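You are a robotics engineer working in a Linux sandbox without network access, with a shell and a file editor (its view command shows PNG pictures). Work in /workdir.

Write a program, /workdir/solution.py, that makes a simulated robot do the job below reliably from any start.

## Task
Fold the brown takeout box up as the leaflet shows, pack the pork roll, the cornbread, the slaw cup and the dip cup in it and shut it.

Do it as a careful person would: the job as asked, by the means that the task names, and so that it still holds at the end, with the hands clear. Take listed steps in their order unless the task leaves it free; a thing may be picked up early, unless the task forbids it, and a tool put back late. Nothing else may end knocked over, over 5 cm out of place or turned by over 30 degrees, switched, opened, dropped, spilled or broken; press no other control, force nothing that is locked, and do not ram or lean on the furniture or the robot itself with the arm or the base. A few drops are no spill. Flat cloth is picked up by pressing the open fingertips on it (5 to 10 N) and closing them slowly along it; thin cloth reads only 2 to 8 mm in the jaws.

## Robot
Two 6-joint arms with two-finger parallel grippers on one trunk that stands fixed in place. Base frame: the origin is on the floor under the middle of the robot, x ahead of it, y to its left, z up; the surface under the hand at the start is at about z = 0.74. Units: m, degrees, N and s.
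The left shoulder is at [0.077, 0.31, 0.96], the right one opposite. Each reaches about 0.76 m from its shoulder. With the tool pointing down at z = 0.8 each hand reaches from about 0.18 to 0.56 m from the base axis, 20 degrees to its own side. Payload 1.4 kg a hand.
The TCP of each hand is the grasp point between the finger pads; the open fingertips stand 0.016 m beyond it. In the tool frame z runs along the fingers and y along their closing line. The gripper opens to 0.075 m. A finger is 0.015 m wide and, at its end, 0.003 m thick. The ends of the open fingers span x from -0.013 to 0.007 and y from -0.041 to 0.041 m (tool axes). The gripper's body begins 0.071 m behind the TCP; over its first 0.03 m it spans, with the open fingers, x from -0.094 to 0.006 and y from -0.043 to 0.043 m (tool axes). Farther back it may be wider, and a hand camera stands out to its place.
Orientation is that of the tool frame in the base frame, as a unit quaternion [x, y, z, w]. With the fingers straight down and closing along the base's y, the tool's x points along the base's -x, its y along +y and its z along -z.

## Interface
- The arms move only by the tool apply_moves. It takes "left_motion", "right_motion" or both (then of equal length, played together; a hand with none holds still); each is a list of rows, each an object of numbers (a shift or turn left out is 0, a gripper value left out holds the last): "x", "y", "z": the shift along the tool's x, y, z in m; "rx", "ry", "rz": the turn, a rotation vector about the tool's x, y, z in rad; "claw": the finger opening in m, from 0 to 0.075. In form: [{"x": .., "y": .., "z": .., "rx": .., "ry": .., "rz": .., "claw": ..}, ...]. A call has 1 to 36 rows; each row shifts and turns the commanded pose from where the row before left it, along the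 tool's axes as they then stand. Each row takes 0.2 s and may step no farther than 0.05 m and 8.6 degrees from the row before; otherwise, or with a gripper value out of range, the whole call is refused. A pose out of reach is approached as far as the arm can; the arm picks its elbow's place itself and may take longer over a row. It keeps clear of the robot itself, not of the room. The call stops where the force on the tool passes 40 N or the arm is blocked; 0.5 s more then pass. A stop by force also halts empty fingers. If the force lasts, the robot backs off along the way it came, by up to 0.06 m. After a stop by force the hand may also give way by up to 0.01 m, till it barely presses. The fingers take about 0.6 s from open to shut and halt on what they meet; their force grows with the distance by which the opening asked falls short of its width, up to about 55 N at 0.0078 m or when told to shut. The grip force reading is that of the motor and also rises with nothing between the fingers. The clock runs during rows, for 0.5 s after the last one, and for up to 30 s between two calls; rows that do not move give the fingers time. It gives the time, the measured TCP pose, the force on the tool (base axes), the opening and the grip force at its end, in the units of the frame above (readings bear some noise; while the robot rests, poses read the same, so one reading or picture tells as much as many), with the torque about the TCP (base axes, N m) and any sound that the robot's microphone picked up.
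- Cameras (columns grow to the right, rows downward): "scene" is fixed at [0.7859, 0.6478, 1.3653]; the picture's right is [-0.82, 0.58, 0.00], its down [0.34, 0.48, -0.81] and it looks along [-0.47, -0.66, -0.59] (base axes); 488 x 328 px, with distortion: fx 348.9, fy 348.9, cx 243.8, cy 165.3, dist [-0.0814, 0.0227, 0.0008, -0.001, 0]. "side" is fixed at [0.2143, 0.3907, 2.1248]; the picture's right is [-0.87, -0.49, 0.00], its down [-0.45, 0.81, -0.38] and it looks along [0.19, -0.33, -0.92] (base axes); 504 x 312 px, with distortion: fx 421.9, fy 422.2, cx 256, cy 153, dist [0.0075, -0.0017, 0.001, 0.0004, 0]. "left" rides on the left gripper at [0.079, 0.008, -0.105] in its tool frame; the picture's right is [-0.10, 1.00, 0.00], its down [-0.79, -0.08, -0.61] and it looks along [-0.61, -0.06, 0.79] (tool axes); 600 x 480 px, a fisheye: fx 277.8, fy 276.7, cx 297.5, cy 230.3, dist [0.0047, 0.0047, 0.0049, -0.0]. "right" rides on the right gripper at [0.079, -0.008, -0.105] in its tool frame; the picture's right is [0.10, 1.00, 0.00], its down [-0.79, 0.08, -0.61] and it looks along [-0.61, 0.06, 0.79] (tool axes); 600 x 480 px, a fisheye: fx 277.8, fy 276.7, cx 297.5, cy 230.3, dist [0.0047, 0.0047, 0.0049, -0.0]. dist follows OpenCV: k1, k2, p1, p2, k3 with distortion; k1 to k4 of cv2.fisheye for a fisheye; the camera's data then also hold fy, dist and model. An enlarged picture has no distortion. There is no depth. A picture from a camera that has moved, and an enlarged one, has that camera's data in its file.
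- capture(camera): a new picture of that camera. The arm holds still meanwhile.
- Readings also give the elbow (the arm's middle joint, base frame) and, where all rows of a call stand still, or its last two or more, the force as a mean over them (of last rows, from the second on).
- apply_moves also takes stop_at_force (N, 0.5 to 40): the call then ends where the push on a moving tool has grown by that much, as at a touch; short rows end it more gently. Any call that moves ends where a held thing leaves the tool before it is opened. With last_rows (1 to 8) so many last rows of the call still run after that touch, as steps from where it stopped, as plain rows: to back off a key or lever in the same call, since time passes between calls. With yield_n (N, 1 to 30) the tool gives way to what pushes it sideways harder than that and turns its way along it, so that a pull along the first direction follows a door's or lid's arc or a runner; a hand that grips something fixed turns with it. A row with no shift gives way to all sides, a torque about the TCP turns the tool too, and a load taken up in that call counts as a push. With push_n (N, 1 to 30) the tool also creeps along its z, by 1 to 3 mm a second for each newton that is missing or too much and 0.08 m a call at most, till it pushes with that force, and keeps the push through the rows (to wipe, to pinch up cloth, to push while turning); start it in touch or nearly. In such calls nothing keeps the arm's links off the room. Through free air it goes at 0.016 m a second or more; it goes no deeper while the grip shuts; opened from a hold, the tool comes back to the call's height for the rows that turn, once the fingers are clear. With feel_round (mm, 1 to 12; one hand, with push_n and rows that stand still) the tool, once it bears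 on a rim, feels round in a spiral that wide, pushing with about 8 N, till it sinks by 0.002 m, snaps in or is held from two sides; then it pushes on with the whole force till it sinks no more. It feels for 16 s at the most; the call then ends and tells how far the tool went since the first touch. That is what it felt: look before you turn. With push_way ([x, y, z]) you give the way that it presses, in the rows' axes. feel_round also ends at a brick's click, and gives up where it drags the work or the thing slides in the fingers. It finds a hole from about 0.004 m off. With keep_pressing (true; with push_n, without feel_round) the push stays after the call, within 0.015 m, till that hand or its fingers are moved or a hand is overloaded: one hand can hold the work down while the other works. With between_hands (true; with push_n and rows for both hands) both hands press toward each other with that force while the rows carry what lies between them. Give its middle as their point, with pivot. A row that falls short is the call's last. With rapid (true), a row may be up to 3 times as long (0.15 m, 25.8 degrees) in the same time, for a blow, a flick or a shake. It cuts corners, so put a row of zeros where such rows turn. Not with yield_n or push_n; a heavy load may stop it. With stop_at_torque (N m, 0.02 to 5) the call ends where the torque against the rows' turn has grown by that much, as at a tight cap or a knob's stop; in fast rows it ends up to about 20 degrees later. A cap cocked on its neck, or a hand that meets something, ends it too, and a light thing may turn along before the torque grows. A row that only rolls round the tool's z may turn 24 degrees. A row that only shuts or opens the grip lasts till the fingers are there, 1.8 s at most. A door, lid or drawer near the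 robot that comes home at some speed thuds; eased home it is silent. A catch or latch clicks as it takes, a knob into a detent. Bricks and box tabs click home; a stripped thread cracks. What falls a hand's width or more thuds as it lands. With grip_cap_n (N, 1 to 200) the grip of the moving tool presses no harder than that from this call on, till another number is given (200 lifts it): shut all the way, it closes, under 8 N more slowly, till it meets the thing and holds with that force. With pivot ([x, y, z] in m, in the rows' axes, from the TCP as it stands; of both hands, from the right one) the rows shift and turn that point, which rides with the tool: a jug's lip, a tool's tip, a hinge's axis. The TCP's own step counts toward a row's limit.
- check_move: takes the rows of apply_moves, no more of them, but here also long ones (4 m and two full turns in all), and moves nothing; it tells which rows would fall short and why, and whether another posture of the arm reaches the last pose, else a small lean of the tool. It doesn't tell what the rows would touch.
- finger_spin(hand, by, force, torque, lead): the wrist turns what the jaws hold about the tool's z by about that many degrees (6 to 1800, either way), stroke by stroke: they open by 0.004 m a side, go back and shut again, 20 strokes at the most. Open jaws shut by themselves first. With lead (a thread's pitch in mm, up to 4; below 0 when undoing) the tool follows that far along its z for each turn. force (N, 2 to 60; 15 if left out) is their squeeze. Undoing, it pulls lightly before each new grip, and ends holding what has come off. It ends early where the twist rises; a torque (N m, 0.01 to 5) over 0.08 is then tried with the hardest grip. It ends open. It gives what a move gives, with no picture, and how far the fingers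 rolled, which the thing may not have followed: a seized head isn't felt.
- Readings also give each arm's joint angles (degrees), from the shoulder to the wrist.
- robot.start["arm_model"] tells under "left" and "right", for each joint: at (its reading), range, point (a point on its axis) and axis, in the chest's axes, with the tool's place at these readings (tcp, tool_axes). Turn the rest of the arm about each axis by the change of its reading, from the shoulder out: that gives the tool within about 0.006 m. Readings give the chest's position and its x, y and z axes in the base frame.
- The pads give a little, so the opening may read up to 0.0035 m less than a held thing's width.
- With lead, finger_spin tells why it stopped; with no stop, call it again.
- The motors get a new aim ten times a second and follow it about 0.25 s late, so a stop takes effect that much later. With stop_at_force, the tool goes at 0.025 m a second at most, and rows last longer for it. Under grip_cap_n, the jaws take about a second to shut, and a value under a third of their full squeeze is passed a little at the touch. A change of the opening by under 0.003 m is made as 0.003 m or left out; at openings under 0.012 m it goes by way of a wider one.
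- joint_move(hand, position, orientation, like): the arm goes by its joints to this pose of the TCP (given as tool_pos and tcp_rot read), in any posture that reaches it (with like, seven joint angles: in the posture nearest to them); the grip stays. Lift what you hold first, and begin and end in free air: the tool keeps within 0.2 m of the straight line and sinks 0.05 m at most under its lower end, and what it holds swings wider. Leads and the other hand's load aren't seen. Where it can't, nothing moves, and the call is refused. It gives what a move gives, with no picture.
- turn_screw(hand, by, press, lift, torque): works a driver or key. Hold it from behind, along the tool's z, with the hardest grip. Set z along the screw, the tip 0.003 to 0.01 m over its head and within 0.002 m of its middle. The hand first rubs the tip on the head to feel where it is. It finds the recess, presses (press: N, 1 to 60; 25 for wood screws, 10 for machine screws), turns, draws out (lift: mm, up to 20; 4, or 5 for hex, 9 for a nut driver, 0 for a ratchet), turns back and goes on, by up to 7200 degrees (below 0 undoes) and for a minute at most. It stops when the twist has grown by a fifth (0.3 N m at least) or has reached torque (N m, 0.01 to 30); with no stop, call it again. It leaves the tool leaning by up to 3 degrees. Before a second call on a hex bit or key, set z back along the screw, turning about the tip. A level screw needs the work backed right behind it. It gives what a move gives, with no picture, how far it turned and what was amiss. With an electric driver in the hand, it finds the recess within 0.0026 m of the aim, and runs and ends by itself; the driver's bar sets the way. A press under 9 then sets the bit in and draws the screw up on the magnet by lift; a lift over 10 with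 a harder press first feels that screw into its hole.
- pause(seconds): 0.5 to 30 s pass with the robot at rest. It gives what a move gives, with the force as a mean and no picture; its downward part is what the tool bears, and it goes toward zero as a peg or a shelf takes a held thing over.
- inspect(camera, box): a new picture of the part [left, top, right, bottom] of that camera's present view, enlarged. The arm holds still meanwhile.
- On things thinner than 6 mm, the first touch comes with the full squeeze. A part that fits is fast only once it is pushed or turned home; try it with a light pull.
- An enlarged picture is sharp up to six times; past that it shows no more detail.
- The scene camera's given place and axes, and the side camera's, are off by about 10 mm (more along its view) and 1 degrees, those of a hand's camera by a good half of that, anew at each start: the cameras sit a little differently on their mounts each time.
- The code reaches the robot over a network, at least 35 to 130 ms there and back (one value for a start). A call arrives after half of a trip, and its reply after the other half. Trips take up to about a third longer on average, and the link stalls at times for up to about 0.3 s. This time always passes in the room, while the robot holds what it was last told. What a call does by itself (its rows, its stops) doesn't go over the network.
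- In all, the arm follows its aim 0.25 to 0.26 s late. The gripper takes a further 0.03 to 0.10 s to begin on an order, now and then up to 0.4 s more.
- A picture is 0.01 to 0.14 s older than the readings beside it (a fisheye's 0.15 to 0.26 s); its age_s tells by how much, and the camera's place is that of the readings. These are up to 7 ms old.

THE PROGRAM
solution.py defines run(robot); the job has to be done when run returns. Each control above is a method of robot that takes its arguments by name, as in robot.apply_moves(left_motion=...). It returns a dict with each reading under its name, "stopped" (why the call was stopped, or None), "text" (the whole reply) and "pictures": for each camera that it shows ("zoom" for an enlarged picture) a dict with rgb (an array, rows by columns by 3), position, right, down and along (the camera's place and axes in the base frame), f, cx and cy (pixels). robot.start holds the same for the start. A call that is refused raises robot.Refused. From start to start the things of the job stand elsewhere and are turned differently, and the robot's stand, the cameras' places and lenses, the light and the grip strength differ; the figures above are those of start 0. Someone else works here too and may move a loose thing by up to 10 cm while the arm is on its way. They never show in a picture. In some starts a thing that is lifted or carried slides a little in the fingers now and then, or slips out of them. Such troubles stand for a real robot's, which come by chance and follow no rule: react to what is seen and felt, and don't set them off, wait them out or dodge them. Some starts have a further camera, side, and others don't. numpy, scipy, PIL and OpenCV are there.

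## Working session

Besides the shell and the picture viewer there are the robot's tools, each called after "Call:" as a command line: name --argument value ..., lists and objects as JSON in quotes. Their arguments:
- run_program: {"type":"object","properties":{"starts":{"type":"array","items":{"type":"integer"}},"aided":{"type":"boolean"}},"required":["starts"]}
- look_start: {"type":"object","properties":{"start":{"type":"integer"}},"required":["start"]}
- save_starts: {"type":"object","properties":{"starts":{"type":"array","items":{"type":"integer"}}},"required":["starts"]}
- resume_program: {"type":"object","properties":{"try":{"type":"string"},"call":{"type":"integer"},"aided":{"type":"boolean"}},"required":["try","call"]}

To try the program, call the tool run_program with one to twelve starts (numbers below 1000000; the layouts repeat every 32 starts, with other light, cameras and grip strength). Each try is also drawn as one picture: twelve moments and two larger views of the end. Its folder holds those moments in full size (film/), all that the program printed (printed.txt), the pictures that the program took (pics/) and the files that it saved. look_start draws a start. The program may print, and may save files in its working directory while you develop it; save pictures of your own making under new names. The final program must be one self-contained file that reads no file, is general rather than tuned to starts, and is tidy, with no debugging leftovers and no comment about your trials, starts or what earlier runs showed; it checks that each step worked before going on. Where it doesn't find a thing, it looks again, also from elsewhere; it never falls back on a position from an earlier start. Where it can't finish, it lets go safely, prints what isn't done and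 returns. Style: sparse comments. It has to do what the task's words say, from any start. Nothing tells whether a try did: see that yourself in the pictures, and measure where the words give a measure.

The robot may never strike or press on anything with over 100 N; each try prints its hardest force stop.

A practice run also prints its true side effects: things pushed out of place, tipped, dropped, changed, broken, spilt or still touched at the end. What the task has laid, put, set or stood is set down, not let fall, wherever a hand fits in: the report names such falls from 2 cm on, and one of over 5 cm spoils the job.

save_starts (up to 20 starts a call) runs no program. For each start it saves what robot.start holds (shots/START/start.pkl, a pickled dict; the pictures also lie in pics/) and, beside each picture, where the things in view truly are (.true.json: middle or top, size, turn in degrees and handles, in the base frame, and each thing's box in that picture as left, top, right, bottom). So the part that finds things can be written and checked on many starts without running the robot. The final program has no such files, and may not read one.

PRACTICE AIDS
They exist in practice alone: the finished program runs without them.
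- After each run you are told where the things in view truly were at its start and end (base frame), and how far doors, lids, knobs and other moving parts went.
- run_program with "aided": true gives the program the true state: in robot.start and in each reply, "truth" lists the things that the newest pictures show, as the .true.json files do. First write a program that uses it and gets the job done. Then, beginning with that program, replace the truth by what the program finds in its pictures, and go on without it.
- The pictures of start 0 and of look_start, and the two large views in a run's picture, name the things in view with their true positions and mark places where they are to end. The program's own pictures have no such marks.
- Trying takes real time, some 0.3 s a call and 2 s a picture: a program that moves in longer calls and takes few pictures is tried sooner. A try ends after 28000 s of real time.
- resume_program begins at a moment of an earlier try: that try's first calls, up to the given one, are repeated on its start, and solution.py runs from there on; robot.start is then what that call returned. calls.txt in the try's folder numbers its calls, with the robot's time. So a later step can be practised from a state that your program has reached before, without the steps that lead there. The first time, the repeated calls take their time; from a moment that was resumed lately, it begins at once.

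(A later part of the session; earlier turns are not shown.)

```bash
cd /workdir && grep -n "== " runs/088_start17/log.txt runs/088_start5/log.txt | cut -c1-150; awk '/== top/{f=1} f' runs/088_start17/log.txt | cut -c1-170 | head -90
```

```text
runs/088_start17/log.txt:19:== near (try 1) call 65 t 88 cpu 8 [420.9 -213.1 -184.3]
runs/088_start17/log.txt:54:== far (try 1) call 121 t 164 cpu 13 [423.1 -211. -185.4]
runs/088_start17/log.txt:122:== far front ear (try 1) call 239 t 316 cpu 34 [434.3 -190. -202.3]
runs/088_start17/log.txt:151:== near front ear (try 1) call 304 t 399 cpu 42 [410.2 -191.1 -171.9]
runs/088_start17/log.txt:166:== far back ear (try 1) call 333 t 435 cpu 47 [410.1 -191.2 -171.8]
runs/088_start17/log.txt:189:== near back ear (try 1) call 377 t 493 cpu 55 [365. -170.2 -187.8]
runs/088_start17/log.txt:211:== near (try 2) call 424 t 552 cpu 61 [448. -209.1 -179.6]
runs/088_start17/log.txt:221:== far (try 2) call 448 t 588 cpu 64 [447.9 -209.2 -179.5]
runs/088_start17/log.txt:238:== top (try 1) call 489 t 647 cpu 70 [386.7 -190.6 -179.8]
runs/088_start17/log.txt:311:== top (try 2) call 617 t 789 cpu 81 [390.1 -197.4 -180.4]
runs/088_start17/log.txt:344:== top (try 3) call 661 t 853 cpu 84 [392.8 -197.6 -175. ]
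runs/088_start17/log.txt:370:== top (try 4) call 711 t 919 cpu 89 [386.9 -110.6 -180.1]
runs/088_start5/log.txt:19:== near (try 1) call 65 t 86 cpu 8 [406.6 -204. 142.4]
runs/088_start5/log.txt:66:== far (try 1) call 151 t 197 cpu 19 [394. -168.1 143.2]
runs/088_start5/log.txt:102:== far (try 2) call 214 t 275 cpu 26 [393.9 -167.3 143.1]
runs/088_start5/log.txt:116:== far front ear (try 1) call 242 t 312 cpu 30 [393.6 -166.6 143.1]
runs/088_start5/log.txt:138:== near front ear (try 1) call 289 t 375 cpu 41 [349.9 -167.6 187.9]
runs/088_start5/log.txt:160:== far back ear (try 1) call 333 t 436 cpu 48 [407.9 -170.2 180. ]
runs/088_start5/log.txt:183:== near back ear (try 1) call 379 t 498 cpu 57 [428.3 -170.8 164.1]
runs/088_start5/log.txt:198:== near (try 2) call 409 t 535 cpu 61 [428.2 -170.6 164.1]
runs/088_start5/log.txt:208:== far (try 3) call 432 t 568 cpu 65 [428.3 -170.9 164.2]
runs/088_start5/log.txt:225:== top (try 1) call 477 t 626 cpu 71 [386.7 -169.2 171.9]
runs/088_start5/log.txt:288:== top (try 2) call 593 t 762 cpu 80 [379.1 -180.9 174.4]
runs/088_start5/log.txt:324:== top (try 3) call 642 t 829 cpu 84 [348.2 -180.4 178.7]
runs/088_start5/log.txt:347:== top (try 4) call 692 t 892 cpu 89 [400. -96.3 182.2]
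== top (try 1) call 489 t 647 cpu 70 [386.7 -190.6 -179.8]
 nip 0.80 top right level -2.0 top 40 [0. -0.4 -0.9] [0. 0.9 -0.4]
 glance right 32 0.83 36 [-1.3 -1.3 -0.4]
 497 press A (-8.3 1.3) B (68.5 -1.0) phi -1.7 w 74.8 sq 0.3 <378 -191 180> front=-0 top=0 inner=0
 498 close A (-4.6 1.3) B (60.4 -1.0) phi -2.1 w 63.0 sq 1.1 <378 -187 180> front=-0 top=0 inner=0
 499 top A (-5.1 -0.5) B (41.0 37.9) phi 39.8 w 58.0 sq 0.1 <379 -187 180> front=-0 top=5 inner=-2
 fit 0.98 361
 LOOK 504 True err [-0.7 0.4 -0.6] top=3/5 near=90/88 nbe=80/83 nfe=78/80 far=88/88 fbe=84/85 ffe=79/77 
 nip 0.84 top right level -2.0 top 40 [0. -0.4 -0.9] [0. 0.9 -0.4]
 glance right 30 0.83 36 [-0.7 -1.1 -0.7]
 512 press A (-8.9 2.3) B (68.0 -0.3) phi -1.9 w 75.0 sq 0.2 <379 -187 180> front=-0 top=5 inner=-2
 513 close A (-4.0 1.9) B (60.6 -0.5) phi -2.1 w 62.7 sq 3.9 <379 -183 180> front=-0 top=4 inner=-1
 514 top A (-3.6 -0.1) B (42.2 38.2) phi 40.0 w 57.7 sq 0.0 <379 -183 180> front=-0 top=10 inner=-1
 fit 0.98 362
 LOOK 519 True err [-0.4 0.2 -0.6] top=8/10 near=92/88 nbe=80/82 nfe=78/80 far=88/87 fbe=85/85 ffe=79/77 
 nip 0.84 top right level -2.0 top 40 [0. -0.4 -0.9] [0. 0.9 -0.4]
 glance right 30 0.83 36 [-1. -0.2 -0.5]
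 525 press A (-8.1 1.5) B (68.9 0.2) phi -1.0 w 75.0 sq 0.4 <379 -183 180> front=-0 top=10 inner=-1
 526 close A (-6.0 1.8) B (58.6 -0.1) phi -1.7 w 62.7 sq 5.7 <379 -181 180> front=-0 top=10 inner=-1
 527 top A (-6.2 -0.1) B (39.7 38.1) phi 39.8 w 57.7 sq 0.1 <379 -181 180> front=-0 top=38 inner=13
 fit 0.98 357
 LOOK 532 True err [0. 0.2 -0.6] top=13/14 near=94/88 nbe=80/82 nfe=78/80 far=88/87 fbe=84/85 ffe=79/77 
 nip 0.84 top right level -2.0 top 40 [0. -0.4 -0.9] [0. 0.9 -0.4]
 glance right 31 0.83 36 [-2.3 0.8 -0.1]
 540 press A (-7.2 1.6) B (69.6 1.4) phi -0.2 w 74.8 sq 0.9 <379 -181 180> front=-0 top=14 inner=-1
 541 close A (-5.1 1.5) B (58.5 0.9) phi -0.6 w 61.6 sq 4.9 <379 -179 180> front=-0 top=14 inner=-0
 542 top A (-5.9 0.0) B (39.8 37.9) phi 39.6 w 57.4 sq 0.1 <379 -180 180> front=-0 top=42 inner=12
 fit 0.97 369
 LOOK 547 True err [-0.7 0.1 -0.5] top=15/16 near=96/88 nbe=80/82 nfe=78/80 far=88/87 fbe=85/85 ffe=79/77 
 nip 0.84 top right level -2.0 top 40 [0. -0.4 -0.9] [0. 0.9 -0.4]
 glance right 30 0.84 37 [-0.6 -0.7 -0.4]
 555 press A (-8.6 1.7) B (67.9 2.0) phi 0.2 w 74.5 sq 0.0 <379 -180 180> front=-0 top=16 inner=-1
 556 close A (-6.1 1.6) B (57.5 1.3) phi -0.3 w 61.6 sq 5.9 <379 -178 180> front=-0 top=16 inner=-0
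 557 top A (-5.8 -0.1) B (38.9 37.3) phi 39.8 w 56.3 sq 0.0 <379 -179 180> front=-0 top=45 inner=12
 fit 0.97 363
 LOOK 562 True err [-0.2 0.6 -0.6] top=18/19 near=98/88 nbe=80/82 nfe=78/80 far=88/87 fbe=85/85 ffe=79/77 WRONG ['near']
 nip 0.78 top right level -2.0 top 40 [0. -0.4 -0.9] [0. 0.9 -0.4]
 glance right 31 0.80 35 [-1. 0.7 -0.9]
 568 press A (-9.1 0.7) B (67.9 1.2) phi 0.4 w 75.0 sq 0.0 <379 -179 180> front=-0 top=19 inner=-1
 569 close A (-5.6 1.0) B (56.9 1.1) phi 0.1 w 60.5 sq 3.1 <379 -177 180> front=-0 top=19 inner=0
 570 top A (-6.2 -1.0) B (38.7 36.3) phi 39.7 w 56.3 sq 0.1 <379 -177 180> front=-0 top=48 inner=11
 fit 0.97 367
 LOOK 575 True err [-0.4 0.8 -0.6] top=20/21 near=89/88 nbe=80/82 nfe=78/79 far=88/87 fbe=84/85 ffe=79/77 
 pair 0.92 top left z [-0.4 -0.1 -0.9] x [0.9 -0.1 -0.4] pin [-0. 60.] [-0.4 -0.5 -0.8]
 pin right [3.3 -3.5 -1.8]
 glance left 79 1.00 77 [-0.4 -1. 1. ]
 586 inner 0 20 0 err [-1 -1 -2] pin [0 0] <379 -178 180> front=-0 top=19 inner=-0
 587 inner 8 27 4 err [0 0 -3] pin [0 0] <379 -178 180> front=4 top=29 inner=3
 588 inner 22 27 4 err [-1 1 -2] pin [0 0] <379 -178 180> front=12 top=36 inner=6
 589 inner 38 27 4 err [0 -5 -3] pin [0 0] <379 -178 180 t1> front=21 top=41 inner=8
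 590 inner 55 27 4 err [0 1 2] pin [0 -1] <379 -178 180> front=43 top=41 inner=8
 591 inner 72 27 4 err [0 2 2] pin [0 0] <379 -178 180> front=61 top=42 inner=8
 592 inner 90 27 4 err [0 0 1] pin [0 0] <379 -178 180> front=79 top=40 inner=8
 593 inner 55 22 2 err [0 1 -3] pin [0 0] <379 -178 180> front=52 top=26 inner=3
 594 inner 45 22 2 err [1 1 1] pin [0 0] <379 -178 180> front=44 top=25 inner=2
 595 inner 62 24 3 err [-2 2 4] pin [0 0] <379 -178 180> front=59 top=27 inner=3
 596 inner 78 26 4 err [-2 2 2] pin [0 0] <379 -178 180> front=76 top=29 inner=3
 597 inner 90 35 6 err [-1 5 -1] pin [0 -1] <379 -178 180> front=91 top=34 inner=5
 598 inner 90 80 -22 err [1 -12 2] pin [-1 1] <379 -178 180> front=90 top=34 inner=4
 599 inner 90 80 10 err [3 -13 7] pin [-1 1] <379 -178 180> front=92 top=46 inner=9
 600 inner 90 80 36 err [4 -18 12] pin [-1 2] <379 -178 180> front=93 top=56 inner=5
 601 inner 90 80 57 err [4 -15 25] pin [-1 2] <379 -178 180> front=93 top=59 inner=5
 602 inner 90 80 69 err [2 -18 32] pin [-1 2] <379 -178 180> front=93 top=63 inner=5
 !! 603 apply_moves stopped in row 1 (left hand): the arm was blocked (hand on something outside); the commanded pose is now the measured one
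PRINT Trouble at the step "top": the left arm was held up (stopped in row 1 (left hand): the arm was blocked (hand on something outside); the commanded pose is now the me
 !! 605 joint_move 
 !! 607 joint_move 
 fit 0.95 597
 LOOK 613 True err [-1.7 0.7 -0.1] front=51/51 top=32/31 near=83/83 nbe=78/82 nfe=73/82 far=83/? fbe=85/85 ffe=84/82 WRONG ['near front ear']
 FOOD 617 cornbread err [-0.9 -0.6 1.3] 0.84 230 
 FOOD 617 slaw cup err [-0.3 1.1 0. ] 0.65 72 
 FOOD 617 dip cup err [-2.6 -1.7 0. ] 0.59 90 
 FOOD 617 pork roll err [-2.2 1.6 0.5] 0.73 97 
== top (try 2) call 617 t 789 cpu 81 [390.1 -197.4 -180.4]
 pair 0.94 top left z [-0.3 -0. -1. ] x [1. 0.1 -0.3] pin [-0. 60.] [-0.1 -0.3 -0.9]
 pin right [-0.8 -2.9 -2.5]
 glance left 154 0.95 123 [0.1 -0.6 0.8]
 626 inner 51 32 0 err [-2 0 1] pin [0 0] <383 -198 179> front=52 top=31 inner=1
 627 inner 55 32 4 err [0 0 -1] pin [0 -1] <383 -198 179> front=54 top=31 inner=1
 628 inner 72 32 4 err [2 -5 -3] pin [0 -1] <383 -198 179> front=66 top=31 inner=1
 629 inner 90 32 4 err [2 -2 1] pin [0 -1] <383 -198 179> front=91 top=30 inner=1
 630 inner 55 22 2 err [-2 10 2] pin [0 -1] <383 -198 179> front=57 top=30 inner=1
 631 inner 45 22 2 err [0 -3 2] pin [0 0] <383 -198 179> front=51 top=30 inner=1
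 632 inner 62 24 3 err [-2 7 3] pin [0 -1] <383 -198 179> front=62 top=30 inner=1
 633 inner 78 26 4 err [-2 4 2] pin [0 -2] <383 -198 179> front=74 top=35 inner=1
 634 inner 90 35 6 err [-2 4 -1] pin [0 -2] <383 -198 179> front=87 top=41 inner=3
 635 inner 90 80 -22 err [-1 -11 0] pin [0 0] <383 -198 179> front=85 top=49 inner=5
 636 inner 90 80 10 err [1 -7 5] pin [0 0] <383 -198 179> front=92 top=54 inner=13
 637 inner 90 80 36 err [2 -5 8] pin [0 1] <383 -198 179> front=91 top=55 inner=37
 638 inner 90 80 57 err [2 -6 13] pin [0 1] <383 -198 179> front=91 top=50 inner=72
```

```bash
cd /workdir && sed -n 1,135p src/b_model.py
```

```text
def mirrored(points):
    return [(-x, y) for x, y in points[::-1]]


def both_halves(points):
    return points + mirrored(points)


def make_panels():
    """Parent, hinge point, way out from the hinge and outline of each panel on the flat blank."""
    ear = [(104.8, 88.3), (152.5, 88.3), (152.5, 128), (142.3, 147.7), (104.8, 147.7)]
    wing = [(97, 150.7), (106, 152.4), (115, 158.7), (124, 169), (133, 182.7), (141.5, 200.4), (141.5, 293), (97, 310)]
    side = [(101.6, -88.8), (154.4, -88.8), (154.4, 88.8), (101.6, 88.8)]
    table = {
        'base': (None, (0, 0), (0, 1), both_halves([(101.6, -91.5), (101.6, 91.8)])),
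        'front': ('base', (0, -91.5), (0, -1), both_halves([(102.6, -144.6), (102.6, -91.5)])),
        'top': ('front', (0, -144.6), (0, -1), both_halves([(99, -151.3), (99, -144.6)])),
        'inner': ('top', (0, -151.3), (0, -1), both_halves([(95.9, -202), (98.7, -151.3)])),
        'back': ('base', (0, 91.8), (0, 1), both_halves([(101.1, 91.8), (101.1, 144.7)])),
        'lid': ('back', (0, 144.7), (0, 1), both_halves([(97.2, 144.7), (97.2, 317.6)])),
        'flap': ('lid', (0, 317.6), (0, 1), both_halves([(91.5, 317.6), (80, 362)])),
    }
    for name, s, turn in (('near', 1, list), ('far', -1, mirrored)):
        table[name] = 'base', (s * 101.6, 0), (s, 0), turn(side)
        table[name + ' back ear'] = name, (s * 128.6, 88.3), (0, 1), turn(ear)
        table[name + ' front ear'] = name, (s * 128.6, -88.3), (0, -1), turn([(x, -y) for x, y in ear[::-1]])
        table[name + ' wing'] = 'lid', (s * 97, 247), (s, 0), turn(wing)
    return {name: (parent, vec(*hinge, 0) / 1000, vec(*out, 0), np.c_[outline, np.zeros(len(outline))] / 1000)
            for name, (parent, hinge, out, outline) in table.items()}


PANELS = make_panels()


def rim_of(outline, gap):
    """Points along a convex outline that runs anticlockwise, and the ways out from them."""
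    points, ways = [], []
    for a, b in zip(outline, np.roll(outline, -1, 0)):
        count = int(round(norm(b - a) / gap))
        points += [a + (b - a) * (k + 0.5) / count for k in range(count)]
        ways += [np.cross(unit(b - a), UP)] * count
    return np.array(points), np.array(ways)


def sides_of(outline):
    """Rows (a, b, c) for which a x + b y + c is the distance outside each side."""
    ways = np.cross(unit(np.roll(outline, -1, 0) - outline), UP)
    return np.resize(np.c_[ways[:, :2], -(ways * outline).sum(1)], (8, 3))


def lineage(name):
    return [name] + lineage(PANELS[name][0]) if PANELS[name][0] else []


NAMES = list(PANELS)
SIDES = np.array([sides_of(panel[3]) for panel in PANELS.values()])
CARRIES = np.array([[hinge in lineage(name) for hinge in NAMES] for name in NAMES])
RIMS = [rim_of(panel[3], 0.009) for panel in PANELS.values()]
RIM, RIM_OUT = (np.concatenate(part) for part in zip(*RIMS))
OWNER = np.repeat(np.arange(len(NAMES)), [len(rim[0]) for rim in RIMS])


def across(P, eye, along, out):
    """Ways out from edges, square to them and to the lines of sight."""
    N = unit(np.cross(along, P - eye))
    return N * np.sign((N * out).sum(-1))[:, None]


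class Placed:
    """Something that stands on the table."""

    floor = TABLE

    def __init__(self, x, y, yaw):
        self.set(x, y, yaw)

    def set(self, x, y, yaw):
        self.c, self.yaw, self.R = vec(x, y, self.floor), yaw, rz(yaw)

    @property
    def pose(self):
        return vec(*self.c[:2], self.yaw)

    def w(self, *p):
        return self.c + np.array(p[0] if len(p) == 1 else p, float) @ self.R.T

    def b(self, p):
        return (p - self.c) @ self.R


class Box(Placed):
    tint = 'card'

    def __init__(self, x, y, yaw, angles=None):
        super().__init__(x, y, yaw)
        self.angles = dict.fromkeys(PANELS, 0.0) | (angles or {})

    def bent(self, angles):
        return Box(*self.pose, self.angles | angles)

    def moved(self, pose):
        return Box(*pose, self.angles)

    def place(self, name, above=None):
        """Turn and shift that carry the panel from the flat blank to where it is."""
        parent, hinge, out, _ = PANELS[name]
        if parent is None:
            return self.R, self.c + UP * CARD / 2
        R, t = above or self.place(parent)
        turned = R @ expm(vec(out[1], -out[0], 0) * np.radians(self.angles[name]))
        return turned, t + (R - turned) @ hinge

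    def places(self):
        found = {}
        for name, panel in PANELS.items():
            found[name] = self.place(name, found.get(panel[0]))
        return [np.array(part) for part in zip(*found.values())]

    def hinge(self, name):
        """Middle of the hinge, and the panel's axes: out from the hinge, along it, off the inner face."""
        R, t = self.place(name)
        _, hinge, out, _ = PANELS[name]
        return t + R @ hinge, R @ np.array([out, (-out[1], out[0], 0), UP]).T

    def slab(self, name, place=None):
        R, t = place or self.place(name)
        outline = PANELS[name][3]
        low, high = outline.min(0), outline.max(0)
        return t + R @ (low + high) / 2, R, (high - low + UP * CARD) / 2

    def slabs(self, skip=()):
        """The panels that stand up from the table."""
        slabs = [self.slab(name, place) for name, place in zip(NAMES, zip(*self.places())) if name not in skip]
```

```bash
cd /workdir && awk '/== top \(try 2\)/{f=1} f' runs/088_start17/log.txt | cut -c1-150 | sed -n 17,62p | grep -v FOOD; echo; awk '/== top/{f=1} f' runs/088_start5/log.txt | grep -E "inner [0-9]|clamp|push|PRINT|pair|==" | cut -c1-140 | head -60; grep -l "click" runs/*/printed.txt runs/*/log.txt 2>/dev/null | tail
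```

```text
 638 inner 90 80 57 err [2 -6 13] pin [0 1] <383 -198 179> front=91 top=50 inner=72
 639 inner 90 80 69 err [6 -10 -19] pin [0 1] <383 -198 179> front=89 top=72 inner=96
 clamp 28.0 1.5 [3.2 3.3 -15.4] <383 -198 179> front=89 top=68 inner=96 near=88 nbe=82 nfe=90 far=88 fbe=85 ffe=90
 clamp 21.3 2.6 [3.1 3.2 -15.7] <383 -198 179> front=89 top=68 inner=100 near=88 nbe=82 nfe=90 far=88 fbe=85 ffe=90
 !! 642 apply_moves stopped in row 1 (left hand): the held thing left the tool; the commanded pose is now the measured one
 clamp 14.6 2.4 [3.4 0.9 -16. ] <384 -198 180> front=90 top=69 inner=106 near=88 nbe=82 nfe=90 far=88 fbe=85 ffe=90
 !! 644 apply_moves stopped in row 3 (left hand): the held thing left the tool; the commanded pose is now the measured one
 clamp 8.4 57.8 [9.7 -2.7 -16.4] <385 -196 184> front=90 top=70 inner=111 near=88 nbe=82 nfe=90 far=88 fbe=85 ffe=90
 clamp 8.7 36.1 [9.5 -2.1 -16. ] <385 -196 185> front=90 top=69 inner=111 near=88 nbe=82 nfe=90 far=88 fbe=85 ffe=90
 push 8 30 1.00 9.2 32.8 [3.5 2. -1.7] 0 <384 -196 185> front=90 top=68 inner=112 near=88 nbe=82 nfe=90 far=88 fbe=85 ffe=90
 push 14 40 1.00 9.2 32.5 [4.7 1.2 -3. ] 0 <384 -196 185> front=90 top=68 inner=112 near=88 nbe=82 nfe=90 far=88 fbe=85 ffe=90
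 push 18 15 0.91 9.5 18.7 [4.6 0.4 -3.5] 0 <384 -196 185> front=90 top=68 inner=112 near=88 nbe=82 nfe=90 far=88 fbe=85 ffe=90
 push 18 8 0.91 9.799999999999999 7.7 [5.3 0.4 -3.9] 0 <384 -196 185> front=90 top=68 inner=112 near=88 nbe=82 nfe=90 far=88 fbe=85 ffe=90
 !! 652 joint_move 
 !! 655 joint_move 
 fit 0.93 706
 LOOK 661 True err [-0.1 -0.5 -0.7] front=52/51 top=59/39 inner=98/66 near=88/88 nbe=74/82 nfe=88/86 far=88/? fbe=86/85 ffe=91/85 WRONG ['top', 'inner
== top (try 3) call 661 t 853 cpu 84 [392.8 -197.6 -175. ]
 try top [390. -110. -179.8] cost 2.33 merit 0.95
 haul 1.00 right 1 [392.8 -197.6 -175. ] [390. -110. -179.8]
 glance right 105 0.86 128 [2.3 1.6 -1. ]
 wall near 2.5 19.9 <381 -197 185> front=51 top=39 inner=66 near=88 nbe=82 nfe=85 far=87 fbe=85 ffe=85
 left [-0.2 0.1 0.7] <379 -109 180> front=51 top=39 inner=66 near=87 nbe=82 nfe=85 far=87 fbe=85 ffe=85
 fit 0.96 632
 LOOK 678 True err [-1.2 0.7 -0.7] front=52/51 top=40/39 inner=66/66 near=88/87 nbe=81/82 nfe=88/85 far=87/87 fbe=85/85 ffe=91/85 
 pair 0.96 top left z [-0.5 0.1 -0.8] x [0.8 0.2 -0.5] pin [50. 60.] [-0.2 -0.1 -1. ]
 pin right [3.3 -1.5 -1. ]
 glance left 95 1.00 93 [0.3 0. 0.3]
 690 inner 90 80 10 err [8 -25 -12] pin [0 0] <379 -109 180> front=34 top=49 inner=73
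 691 inner 90 80 36 err [9 -37 -23] pin [0 0] <379 -109 180> front=7 top=56 inner=88
 692 inner 90 80 57 err [9 -37 -13] pin [0 0] <378 -110 180> front=3 top=56 inner=91
 693 inner 90 80 69 err [8 -36 -4] pin [0 0] <379 -110 180> front=-0 top=58 inner=95
 clamp 28.6 8.1 [7.8 -30.9 0.2] <379 -110 180> top=47 inner=94 near=87 nbe=82 nfe=80 far=88 fbe=85 ffe=77
 clamp 22.1 10.8 [6.7 -32.1 4.7] <379 -110 180> top=42 inner=92 near=87 nbe=82 nfe=80 far=88 fbe=85 ffe=77
 clamp 18.2 26.1 [6.7 -34.1 7.1] <379 -110 180> top=37 inner=92 near=87 nbe=82 nfe=80 far=88 fbe=85 ffe=77
 clamp 16.0 32.3 [6.6 -35.4 9.1] <379 -110 180> top=34 inner=91 near=87 nbe=82 nfe=80 far=88 fbe=85 ffe=77
 clamp 15.7 31.9 [6.6 -35.4 9.1] <379 -110 180> top=34 inner=91 near=87 nbe=82 nfe=80 far=88 fbe=85 ffe=77
 push 8 30 1.00 4.5 27.8 [0.4 -26. 4. ] 0 <379 -111 180> top=12 inner=76 near=87 nbe=82 nfe=80 far=88 fbe=85 ffe=77
 push 14 40 0.92 3.9 31.5 [3. -25.9 2.8] 0 <379 -111 180> top=10 inner=76 near=87 nbe=82 nfe=80 far=88 fbe=85 ffe=77
 push 18 15 0.72 3.9 18.4 [2.9 -25.9 2.7] 0 <379 -111 180> top=10 inner=76 near=87 nbe=82 nfe=80 far=88 fbe=85 ffe=77
 push 18 8 0.72 4.8 9.0 [3.2 -25.9 -0.7] 0 <379 -111 180> top=10 inner=76 near=87 nbe=82 nfe=80 far=88 fbe=85 ffe=77
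 fit 0.75 727
 LOOK 711 True err [-1. 0.4 -0.8] front=127/12 top=81/22 inner=98/66 near=85/87 nbe=80/82 nfe=86/80 far=88/? fbe=84/85 ffe=85/77 WRONG ['front', 'far 
== top (try 4) call 711 t 919 cpu 89 [386.9 -110.6 -180.1]
PRINT Stopped: the step "top" does not succeed. Not done: top, pack, far wing, near wing, flap, back, shut.
END call 711 t 918.8 cpu 89 mem 174 front=12 top=22 inner=66 back=0 lid=-0 flap=0 near=87 nbe=82 nfe=80 nw=0 far=88 fbe=85 ffe=77 fw=0

== top (try 1) call 477 t 626 cpu 71 [386.7 -169.2 171.9]
 pair 0.92 top left z [-0.4 -0.1 -0.9] x [0.9 -0.2 -0.4] pin [0. 60.] [-0.1 -0.8 -0.6]
 563 inner 0 22 0 err [-3 -2 -1] pin [1 0] <391 -164 173> front=-0 top=21 inner=-0
 564 inner 8 27 4 err [-3 0 0] pin [2 -1] <391 -164 173> front=4 top=31 inner=3
 565 inner 22 27 4 err [-5 0 -1] pin [4 -1] <391 -164 173 t1> front=11 top=38 inner=6
 566 inner 38 27 4 err [2 -5 -6] pin [4 -1] <388 -167 174 t1> front=15 top=45 inner=9
 567 inner 55 27 4 err [6 1 -1] pin [3 -3] <385 -175 175 t1> front=30 top=46 inner=9
 568 inner 72 27 4 err [6 -5 -1] pin [2 -1] <385 -179 175> front=44 top=44 inner=8
 569 inner 90 27 4 err [3 7 3] pin [1 -1] <385 -180 175> front=71 top=44 inner=8
 570 inner 55 22 2 err [-4 1 0] pin [0 0] <385 -180 175> front=44 top=27 inner=2
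 571 inner 45 22 2 err [-6 1 5] pin [0 0] <385 -180 175> front=36 top=26 inner=2
 572 inner 62 24 3 err [-7 3 8] pin [0 0] <385 -180 175> front=49 top=32 inner=4
 573 inner 78 26 4 err [-5 1 5] pin [0 -1] <385 -180 175> front=62 top=34 inner=4
 574 inner 90 35 6 err [-5 11 4] pin [0 -1] <385 -180 175> front=81 top=40 inner=6
 575 inner 90 80 -22 err [2 -17 2] pin [-1 1] <385 -180 175> front=74 top=40 inner=6
 576 inner 90 80 10 err [10 -21 -13] pin [-1 1] <385 -180 175> front=91 top=29 inner=3
 577 inner 90 80 36 err [11 -21 -4] pin [-1 1] <385 -180 175> front=92 top=30 inner=3
 578 inner 90 80 57 err [11 -18 10] pin [-2 1] <385 -180 175> front=93 top=31 inner=3
 579 inner 90 80 69 err [10 -17 22] pin [-2 1] <385 -180 175> front=94 top=32 inner=3
 clamp 26.9 0.0 [-0.4 -16.8 5.9] <385 -180 175> front=92 top=32 inner=2 near=81 nbe=82 nfe=100 far=80 fbe=80 ffe=99
 clamp 20.6 0.0 [-1.2 -15.3 3.9] <385 -180 175> front=91 top=31 inner=3 near=81 nbe=82 nfe=95 far=80 fbe=80 ffe=95
 clamp 14.6 0.0 [-1.2 -12.8 3.3] <385 -180 175> front=90 top=31 inner=3 near=81 nbe=82 nfe=93 far=80 fbe=80 ffe=93
 clamp 8.8 0.1 [-1.5 -11.1 2.2] <385 -180 175> front=89 top=31 inner=4 near=81 nbe=82 nfe=92 far=80 fbe=80 ffe=92
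 clamp 0.0 31.1 [-2.5 -9.5 0.3] <385 -180 175> front=90 top=34 inner=4 near=81 nbe=82 nfe=94 far=80 fbe=80 ffe=94
== top (try 2) call 593 t 762 cpu 80 [379.1 -180.9 174.4]
 pair 0.92 top left z [-0.1 0.1 -1. ] x [1. 0.2 -0.1] pin [0. 60.] [0.2 -0.4 -0.9]
 604 inner 46 24 1 err [-2 3 2] pin [0 -1] <385 -182 175> front=51 top=24 inner=1
 605 inner 55 27 4 err [0 2 0] pin [0 -1] <385 -182 175> front=59 top=24 inner=1
 606 inner 72 27 4 err [0 -3 -2] pin [0 -1] <385 -182 175> front=73 top=24 inner=1
 607 inner 90 27 4 err [1 -6 0] pin [0 -1] <385 -182 175> front=92 top=24 inner=1
 608 inner 55 22 2 err [0 7 -1] pin [1 -1] <385 -182 175> front=60 top=24 inner=1
 609 inner 45 22 2 err [-4 -1 6] pin [0 0] <385 -182 175> front=51 top=24 inner=1
 610 inner 62 24 3 err [1 6 0] pin [0 -1] <385 -182 175> front=66 top=24 inner=1
 611 inner 78 26 4 err [1 1 0] pin [0 -1] <385 -182 175> front=79 top=25 inner=1
 612 inner 90 35 6 err [-1 2 0] pin [0 -2] <385 -182 175> front=91 top=34 inner=4
 613 inner 90 80 -22 err [-1 -10 3] pin [0 1] <385 -182 175> front=91 top=38 inner=6
 614 inner 90 80 10 err [0 -8 5] pin [0 0] <385 -182 175> front=92 top=43 inner=29
 615 inner 90 80 36 err [0 -8 9] pin [0 2] <385 -182 175> front=91 top=41 inner=53
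 616 inner 90 80 57 err [0 -9 18] pin [0 3] <385 -182 175> front=91 top=32 inner=75
 619 inner 90 80 69 err [-4 -4 -11] pin [0 4] <384 -182 175> front=89 top=41 inner=110
 clamp 27.400000000000002 3.4 [-1.1 0.4 -15.1] <383 -180 176> front=89 top=47 inner=113 near=87 nbe=82 nfe=90 far=87 fbe=80 ffe=90
 clamp 20.9 3.2 [0.6 -2.2 -15.5] <382 -180 176> front=90 top=47 inner=120 near=87 nbe=82 nfe=90 far=87 fbe=80 ffe=90
 clamp 15.5 9.3 [4.3 -4. -16.3] <381 -180 177> front=90 top=51 inner=122 near=88 nbe=82 nfe=90 far=88 fbe=80 ffe=90
 clamp 11.6 30.6 [8.8 -6.9 -16.7] <380 -177 180> front=90 top=55 inner=122 near=88 nbe=82 nfe=90 far=88 fbe=80 ffe=90
 clamp 11.299999999999999 33.9 [9. -7.8 -16.5] <381 -176 180> front=90 top=56 inner=122 near=88 nbe=82 nfe=90 far=88 fbe=80 ffe=90
 push 8 30 1.00 11.5 34.9 [5. -5.3 -1.9] 0 <379 -170 182 t1> front=90 top=56 inner=121 near=88 nbe=82 nfe=90 far=88 fbe=80 ffe=90
 push 14 40 1.00 11.6 35.7 [5.1 -6.4 -2.9] 0 <379 -170 182 t1> front=90 top=56 inner=121 near=88 nbe=82 nfe=90 far=88 fbe=80 ffe=90
 push 18 15 1.00 12.0 19.9 [5.5 -6.7 -3.7] 0 <379 -170 182 t1> front=90 top=56 inner=121 near=88 nbe=82 nfe=90 far=88 fbe=80 ffe=90
 push 18 8 1.00 12.7 10.2 [5.3 -6.4 -3.7] 0 <379 -170 182> front=90 top=57 inner=120 near=88 nbe=82 nfe=90 far=88 fbe=80 ffe=90
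== top (try 3) call 642 t 829 cpu 84 [348.2 -180.4 178.7]
 pair 0.94 top left z [-0.5 0.1 -0.8] x [0.8 0.2 -0.5] pin [-0. 60.] [0.1 -0.1 -1. ]
 675 inner 90 80 10 err [7 -27 -15] pin [0 0] <410 -90 180> front=30 top=38 inner=84
 676 inner 90 80 36 err [14 -36 -23] pin [1 3] <407 -96 182> front=7 top=42 inner=97
 677 inner 90 80 57 err [14 -34 -11] pin [1 4] <407 -96 182> front=7 top=44 inner=102
 678 inner 90 80 69 err [8 -28 -6] pin [1 4] <407 -96 182> front=-0 top=49 inner=118
 clamp 28.6 0.1 [6.8 -15.8 -8.5] <407 -97 182> top=50 inner=127 near=82 nbe=81 nfe=83 far=81 fbe=80 ffe=82
 clamp 21.6 0.3 [7.1 -16.3 -9.1] <407 -97 182> top=50 inner=127 near=82 nbe=81 nfe=83 far=81 fbe=80 ffe=82
 clamp 14.7 0.7 [7.1 -16.8 -9.1] <407 -97 182> top=50 inner=127 near=82 nbe=81 nfe=83 far=81 fbe=80 ffe=82
 clamp 9.5 0.7 [6.9 -16.3 -9.1] <407 -97 182> top=50 inner=127 near=82 nbe=81 nfe=83 far=81 fbe=80 ffe=82
 clamp 0.0 44.0 [6.8 -16.3 -9.2] <407 -97 182> front=2 top=50 inner=127 near=82 nbe=81 nfe=83 far=80 fbe=80 ffe=82
runs/072_start17/log.txt
```

```bash
cd /workdir && cut -c1-190 runs/072_start17/log.txt | tail -60; ls dev; grep -n "def rollover" -A48 dev/*.py | cut -c1-200 | head -90
```

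```text
14 40 [ 0.5 -1.  -2.7] [-4.6  3.8 17.4] 0.0092 33.6 [405 -244 175] fw=90 iw=110 ls=90 top=70
18 15 [ 1.8 -1.9 -5.2] [-3.5  4.3 19.2] 0.0098 18.3 [405 -244 175] fw=90 iw=101 ls=90 top=79
NOTE left heard: click, click
18 15 [ 1.8 -1.9 -5.3] [-2.8  2.6 19.9] 0.0098 18.3 [405 -244 175] fw=90 iw=101 ls=90 top=79
18 8 [  2.8  -1.8 -16.2] [ 0.4 -0.7 15.1] 0.0106 10.2 [405 -243 175] fw=90 iw=99 ls=90 top=81
[405 -243 175] fw=90 iw=99 ls=90 top=81
best 0.9603429077667622 [-0.1 -0.1  0.1] [ 0.1 -0.5 -0.9] [ 0.5  0.8 -0.4] 0.040290453
3 [-0.6  1.7 -1.2] [-5.6 -1.   3.6] [404 -244 174] fw=90 iw=99 ls=90 top=81
7 [ 0.2  1.7 -1.6] [-5.5 -1.   8.1] [404 -244 174] fw=90 iw=99 ls=90 top=81
11 [-0.1  2.3 -2. ] [-4.9  0.3 11.7] [404 -244 174] fw=90 iw=99 ls=90 top=81
15 [ 0.1  2.8 -2.1] [-3.1 -0.4 16.2] [404 -244 174] fw=90 iw=99 ls=90 top=81
19 [ 0.6  3.3 -2.4] [-0.3 -0.5 20.1] [404 -244 174] fw=90 iw=99 ls=90 top=81
up [404 -244 174] fw=90 iw=99 lfe=90 ls=90 top=81
open [404 -245 174] fw=90 iw=98 lfe=90 ls=90 top=81
[404 -245 174] fw=90 iw=98 lfe=90 ls=90 top=81
act.py
act_old.py
cal.py
cam.py
core.py
dbg.py
do.py
food.py
front.py
lib0.py
lib1.py
model.py
plan.py
vis.py
x1.py
```

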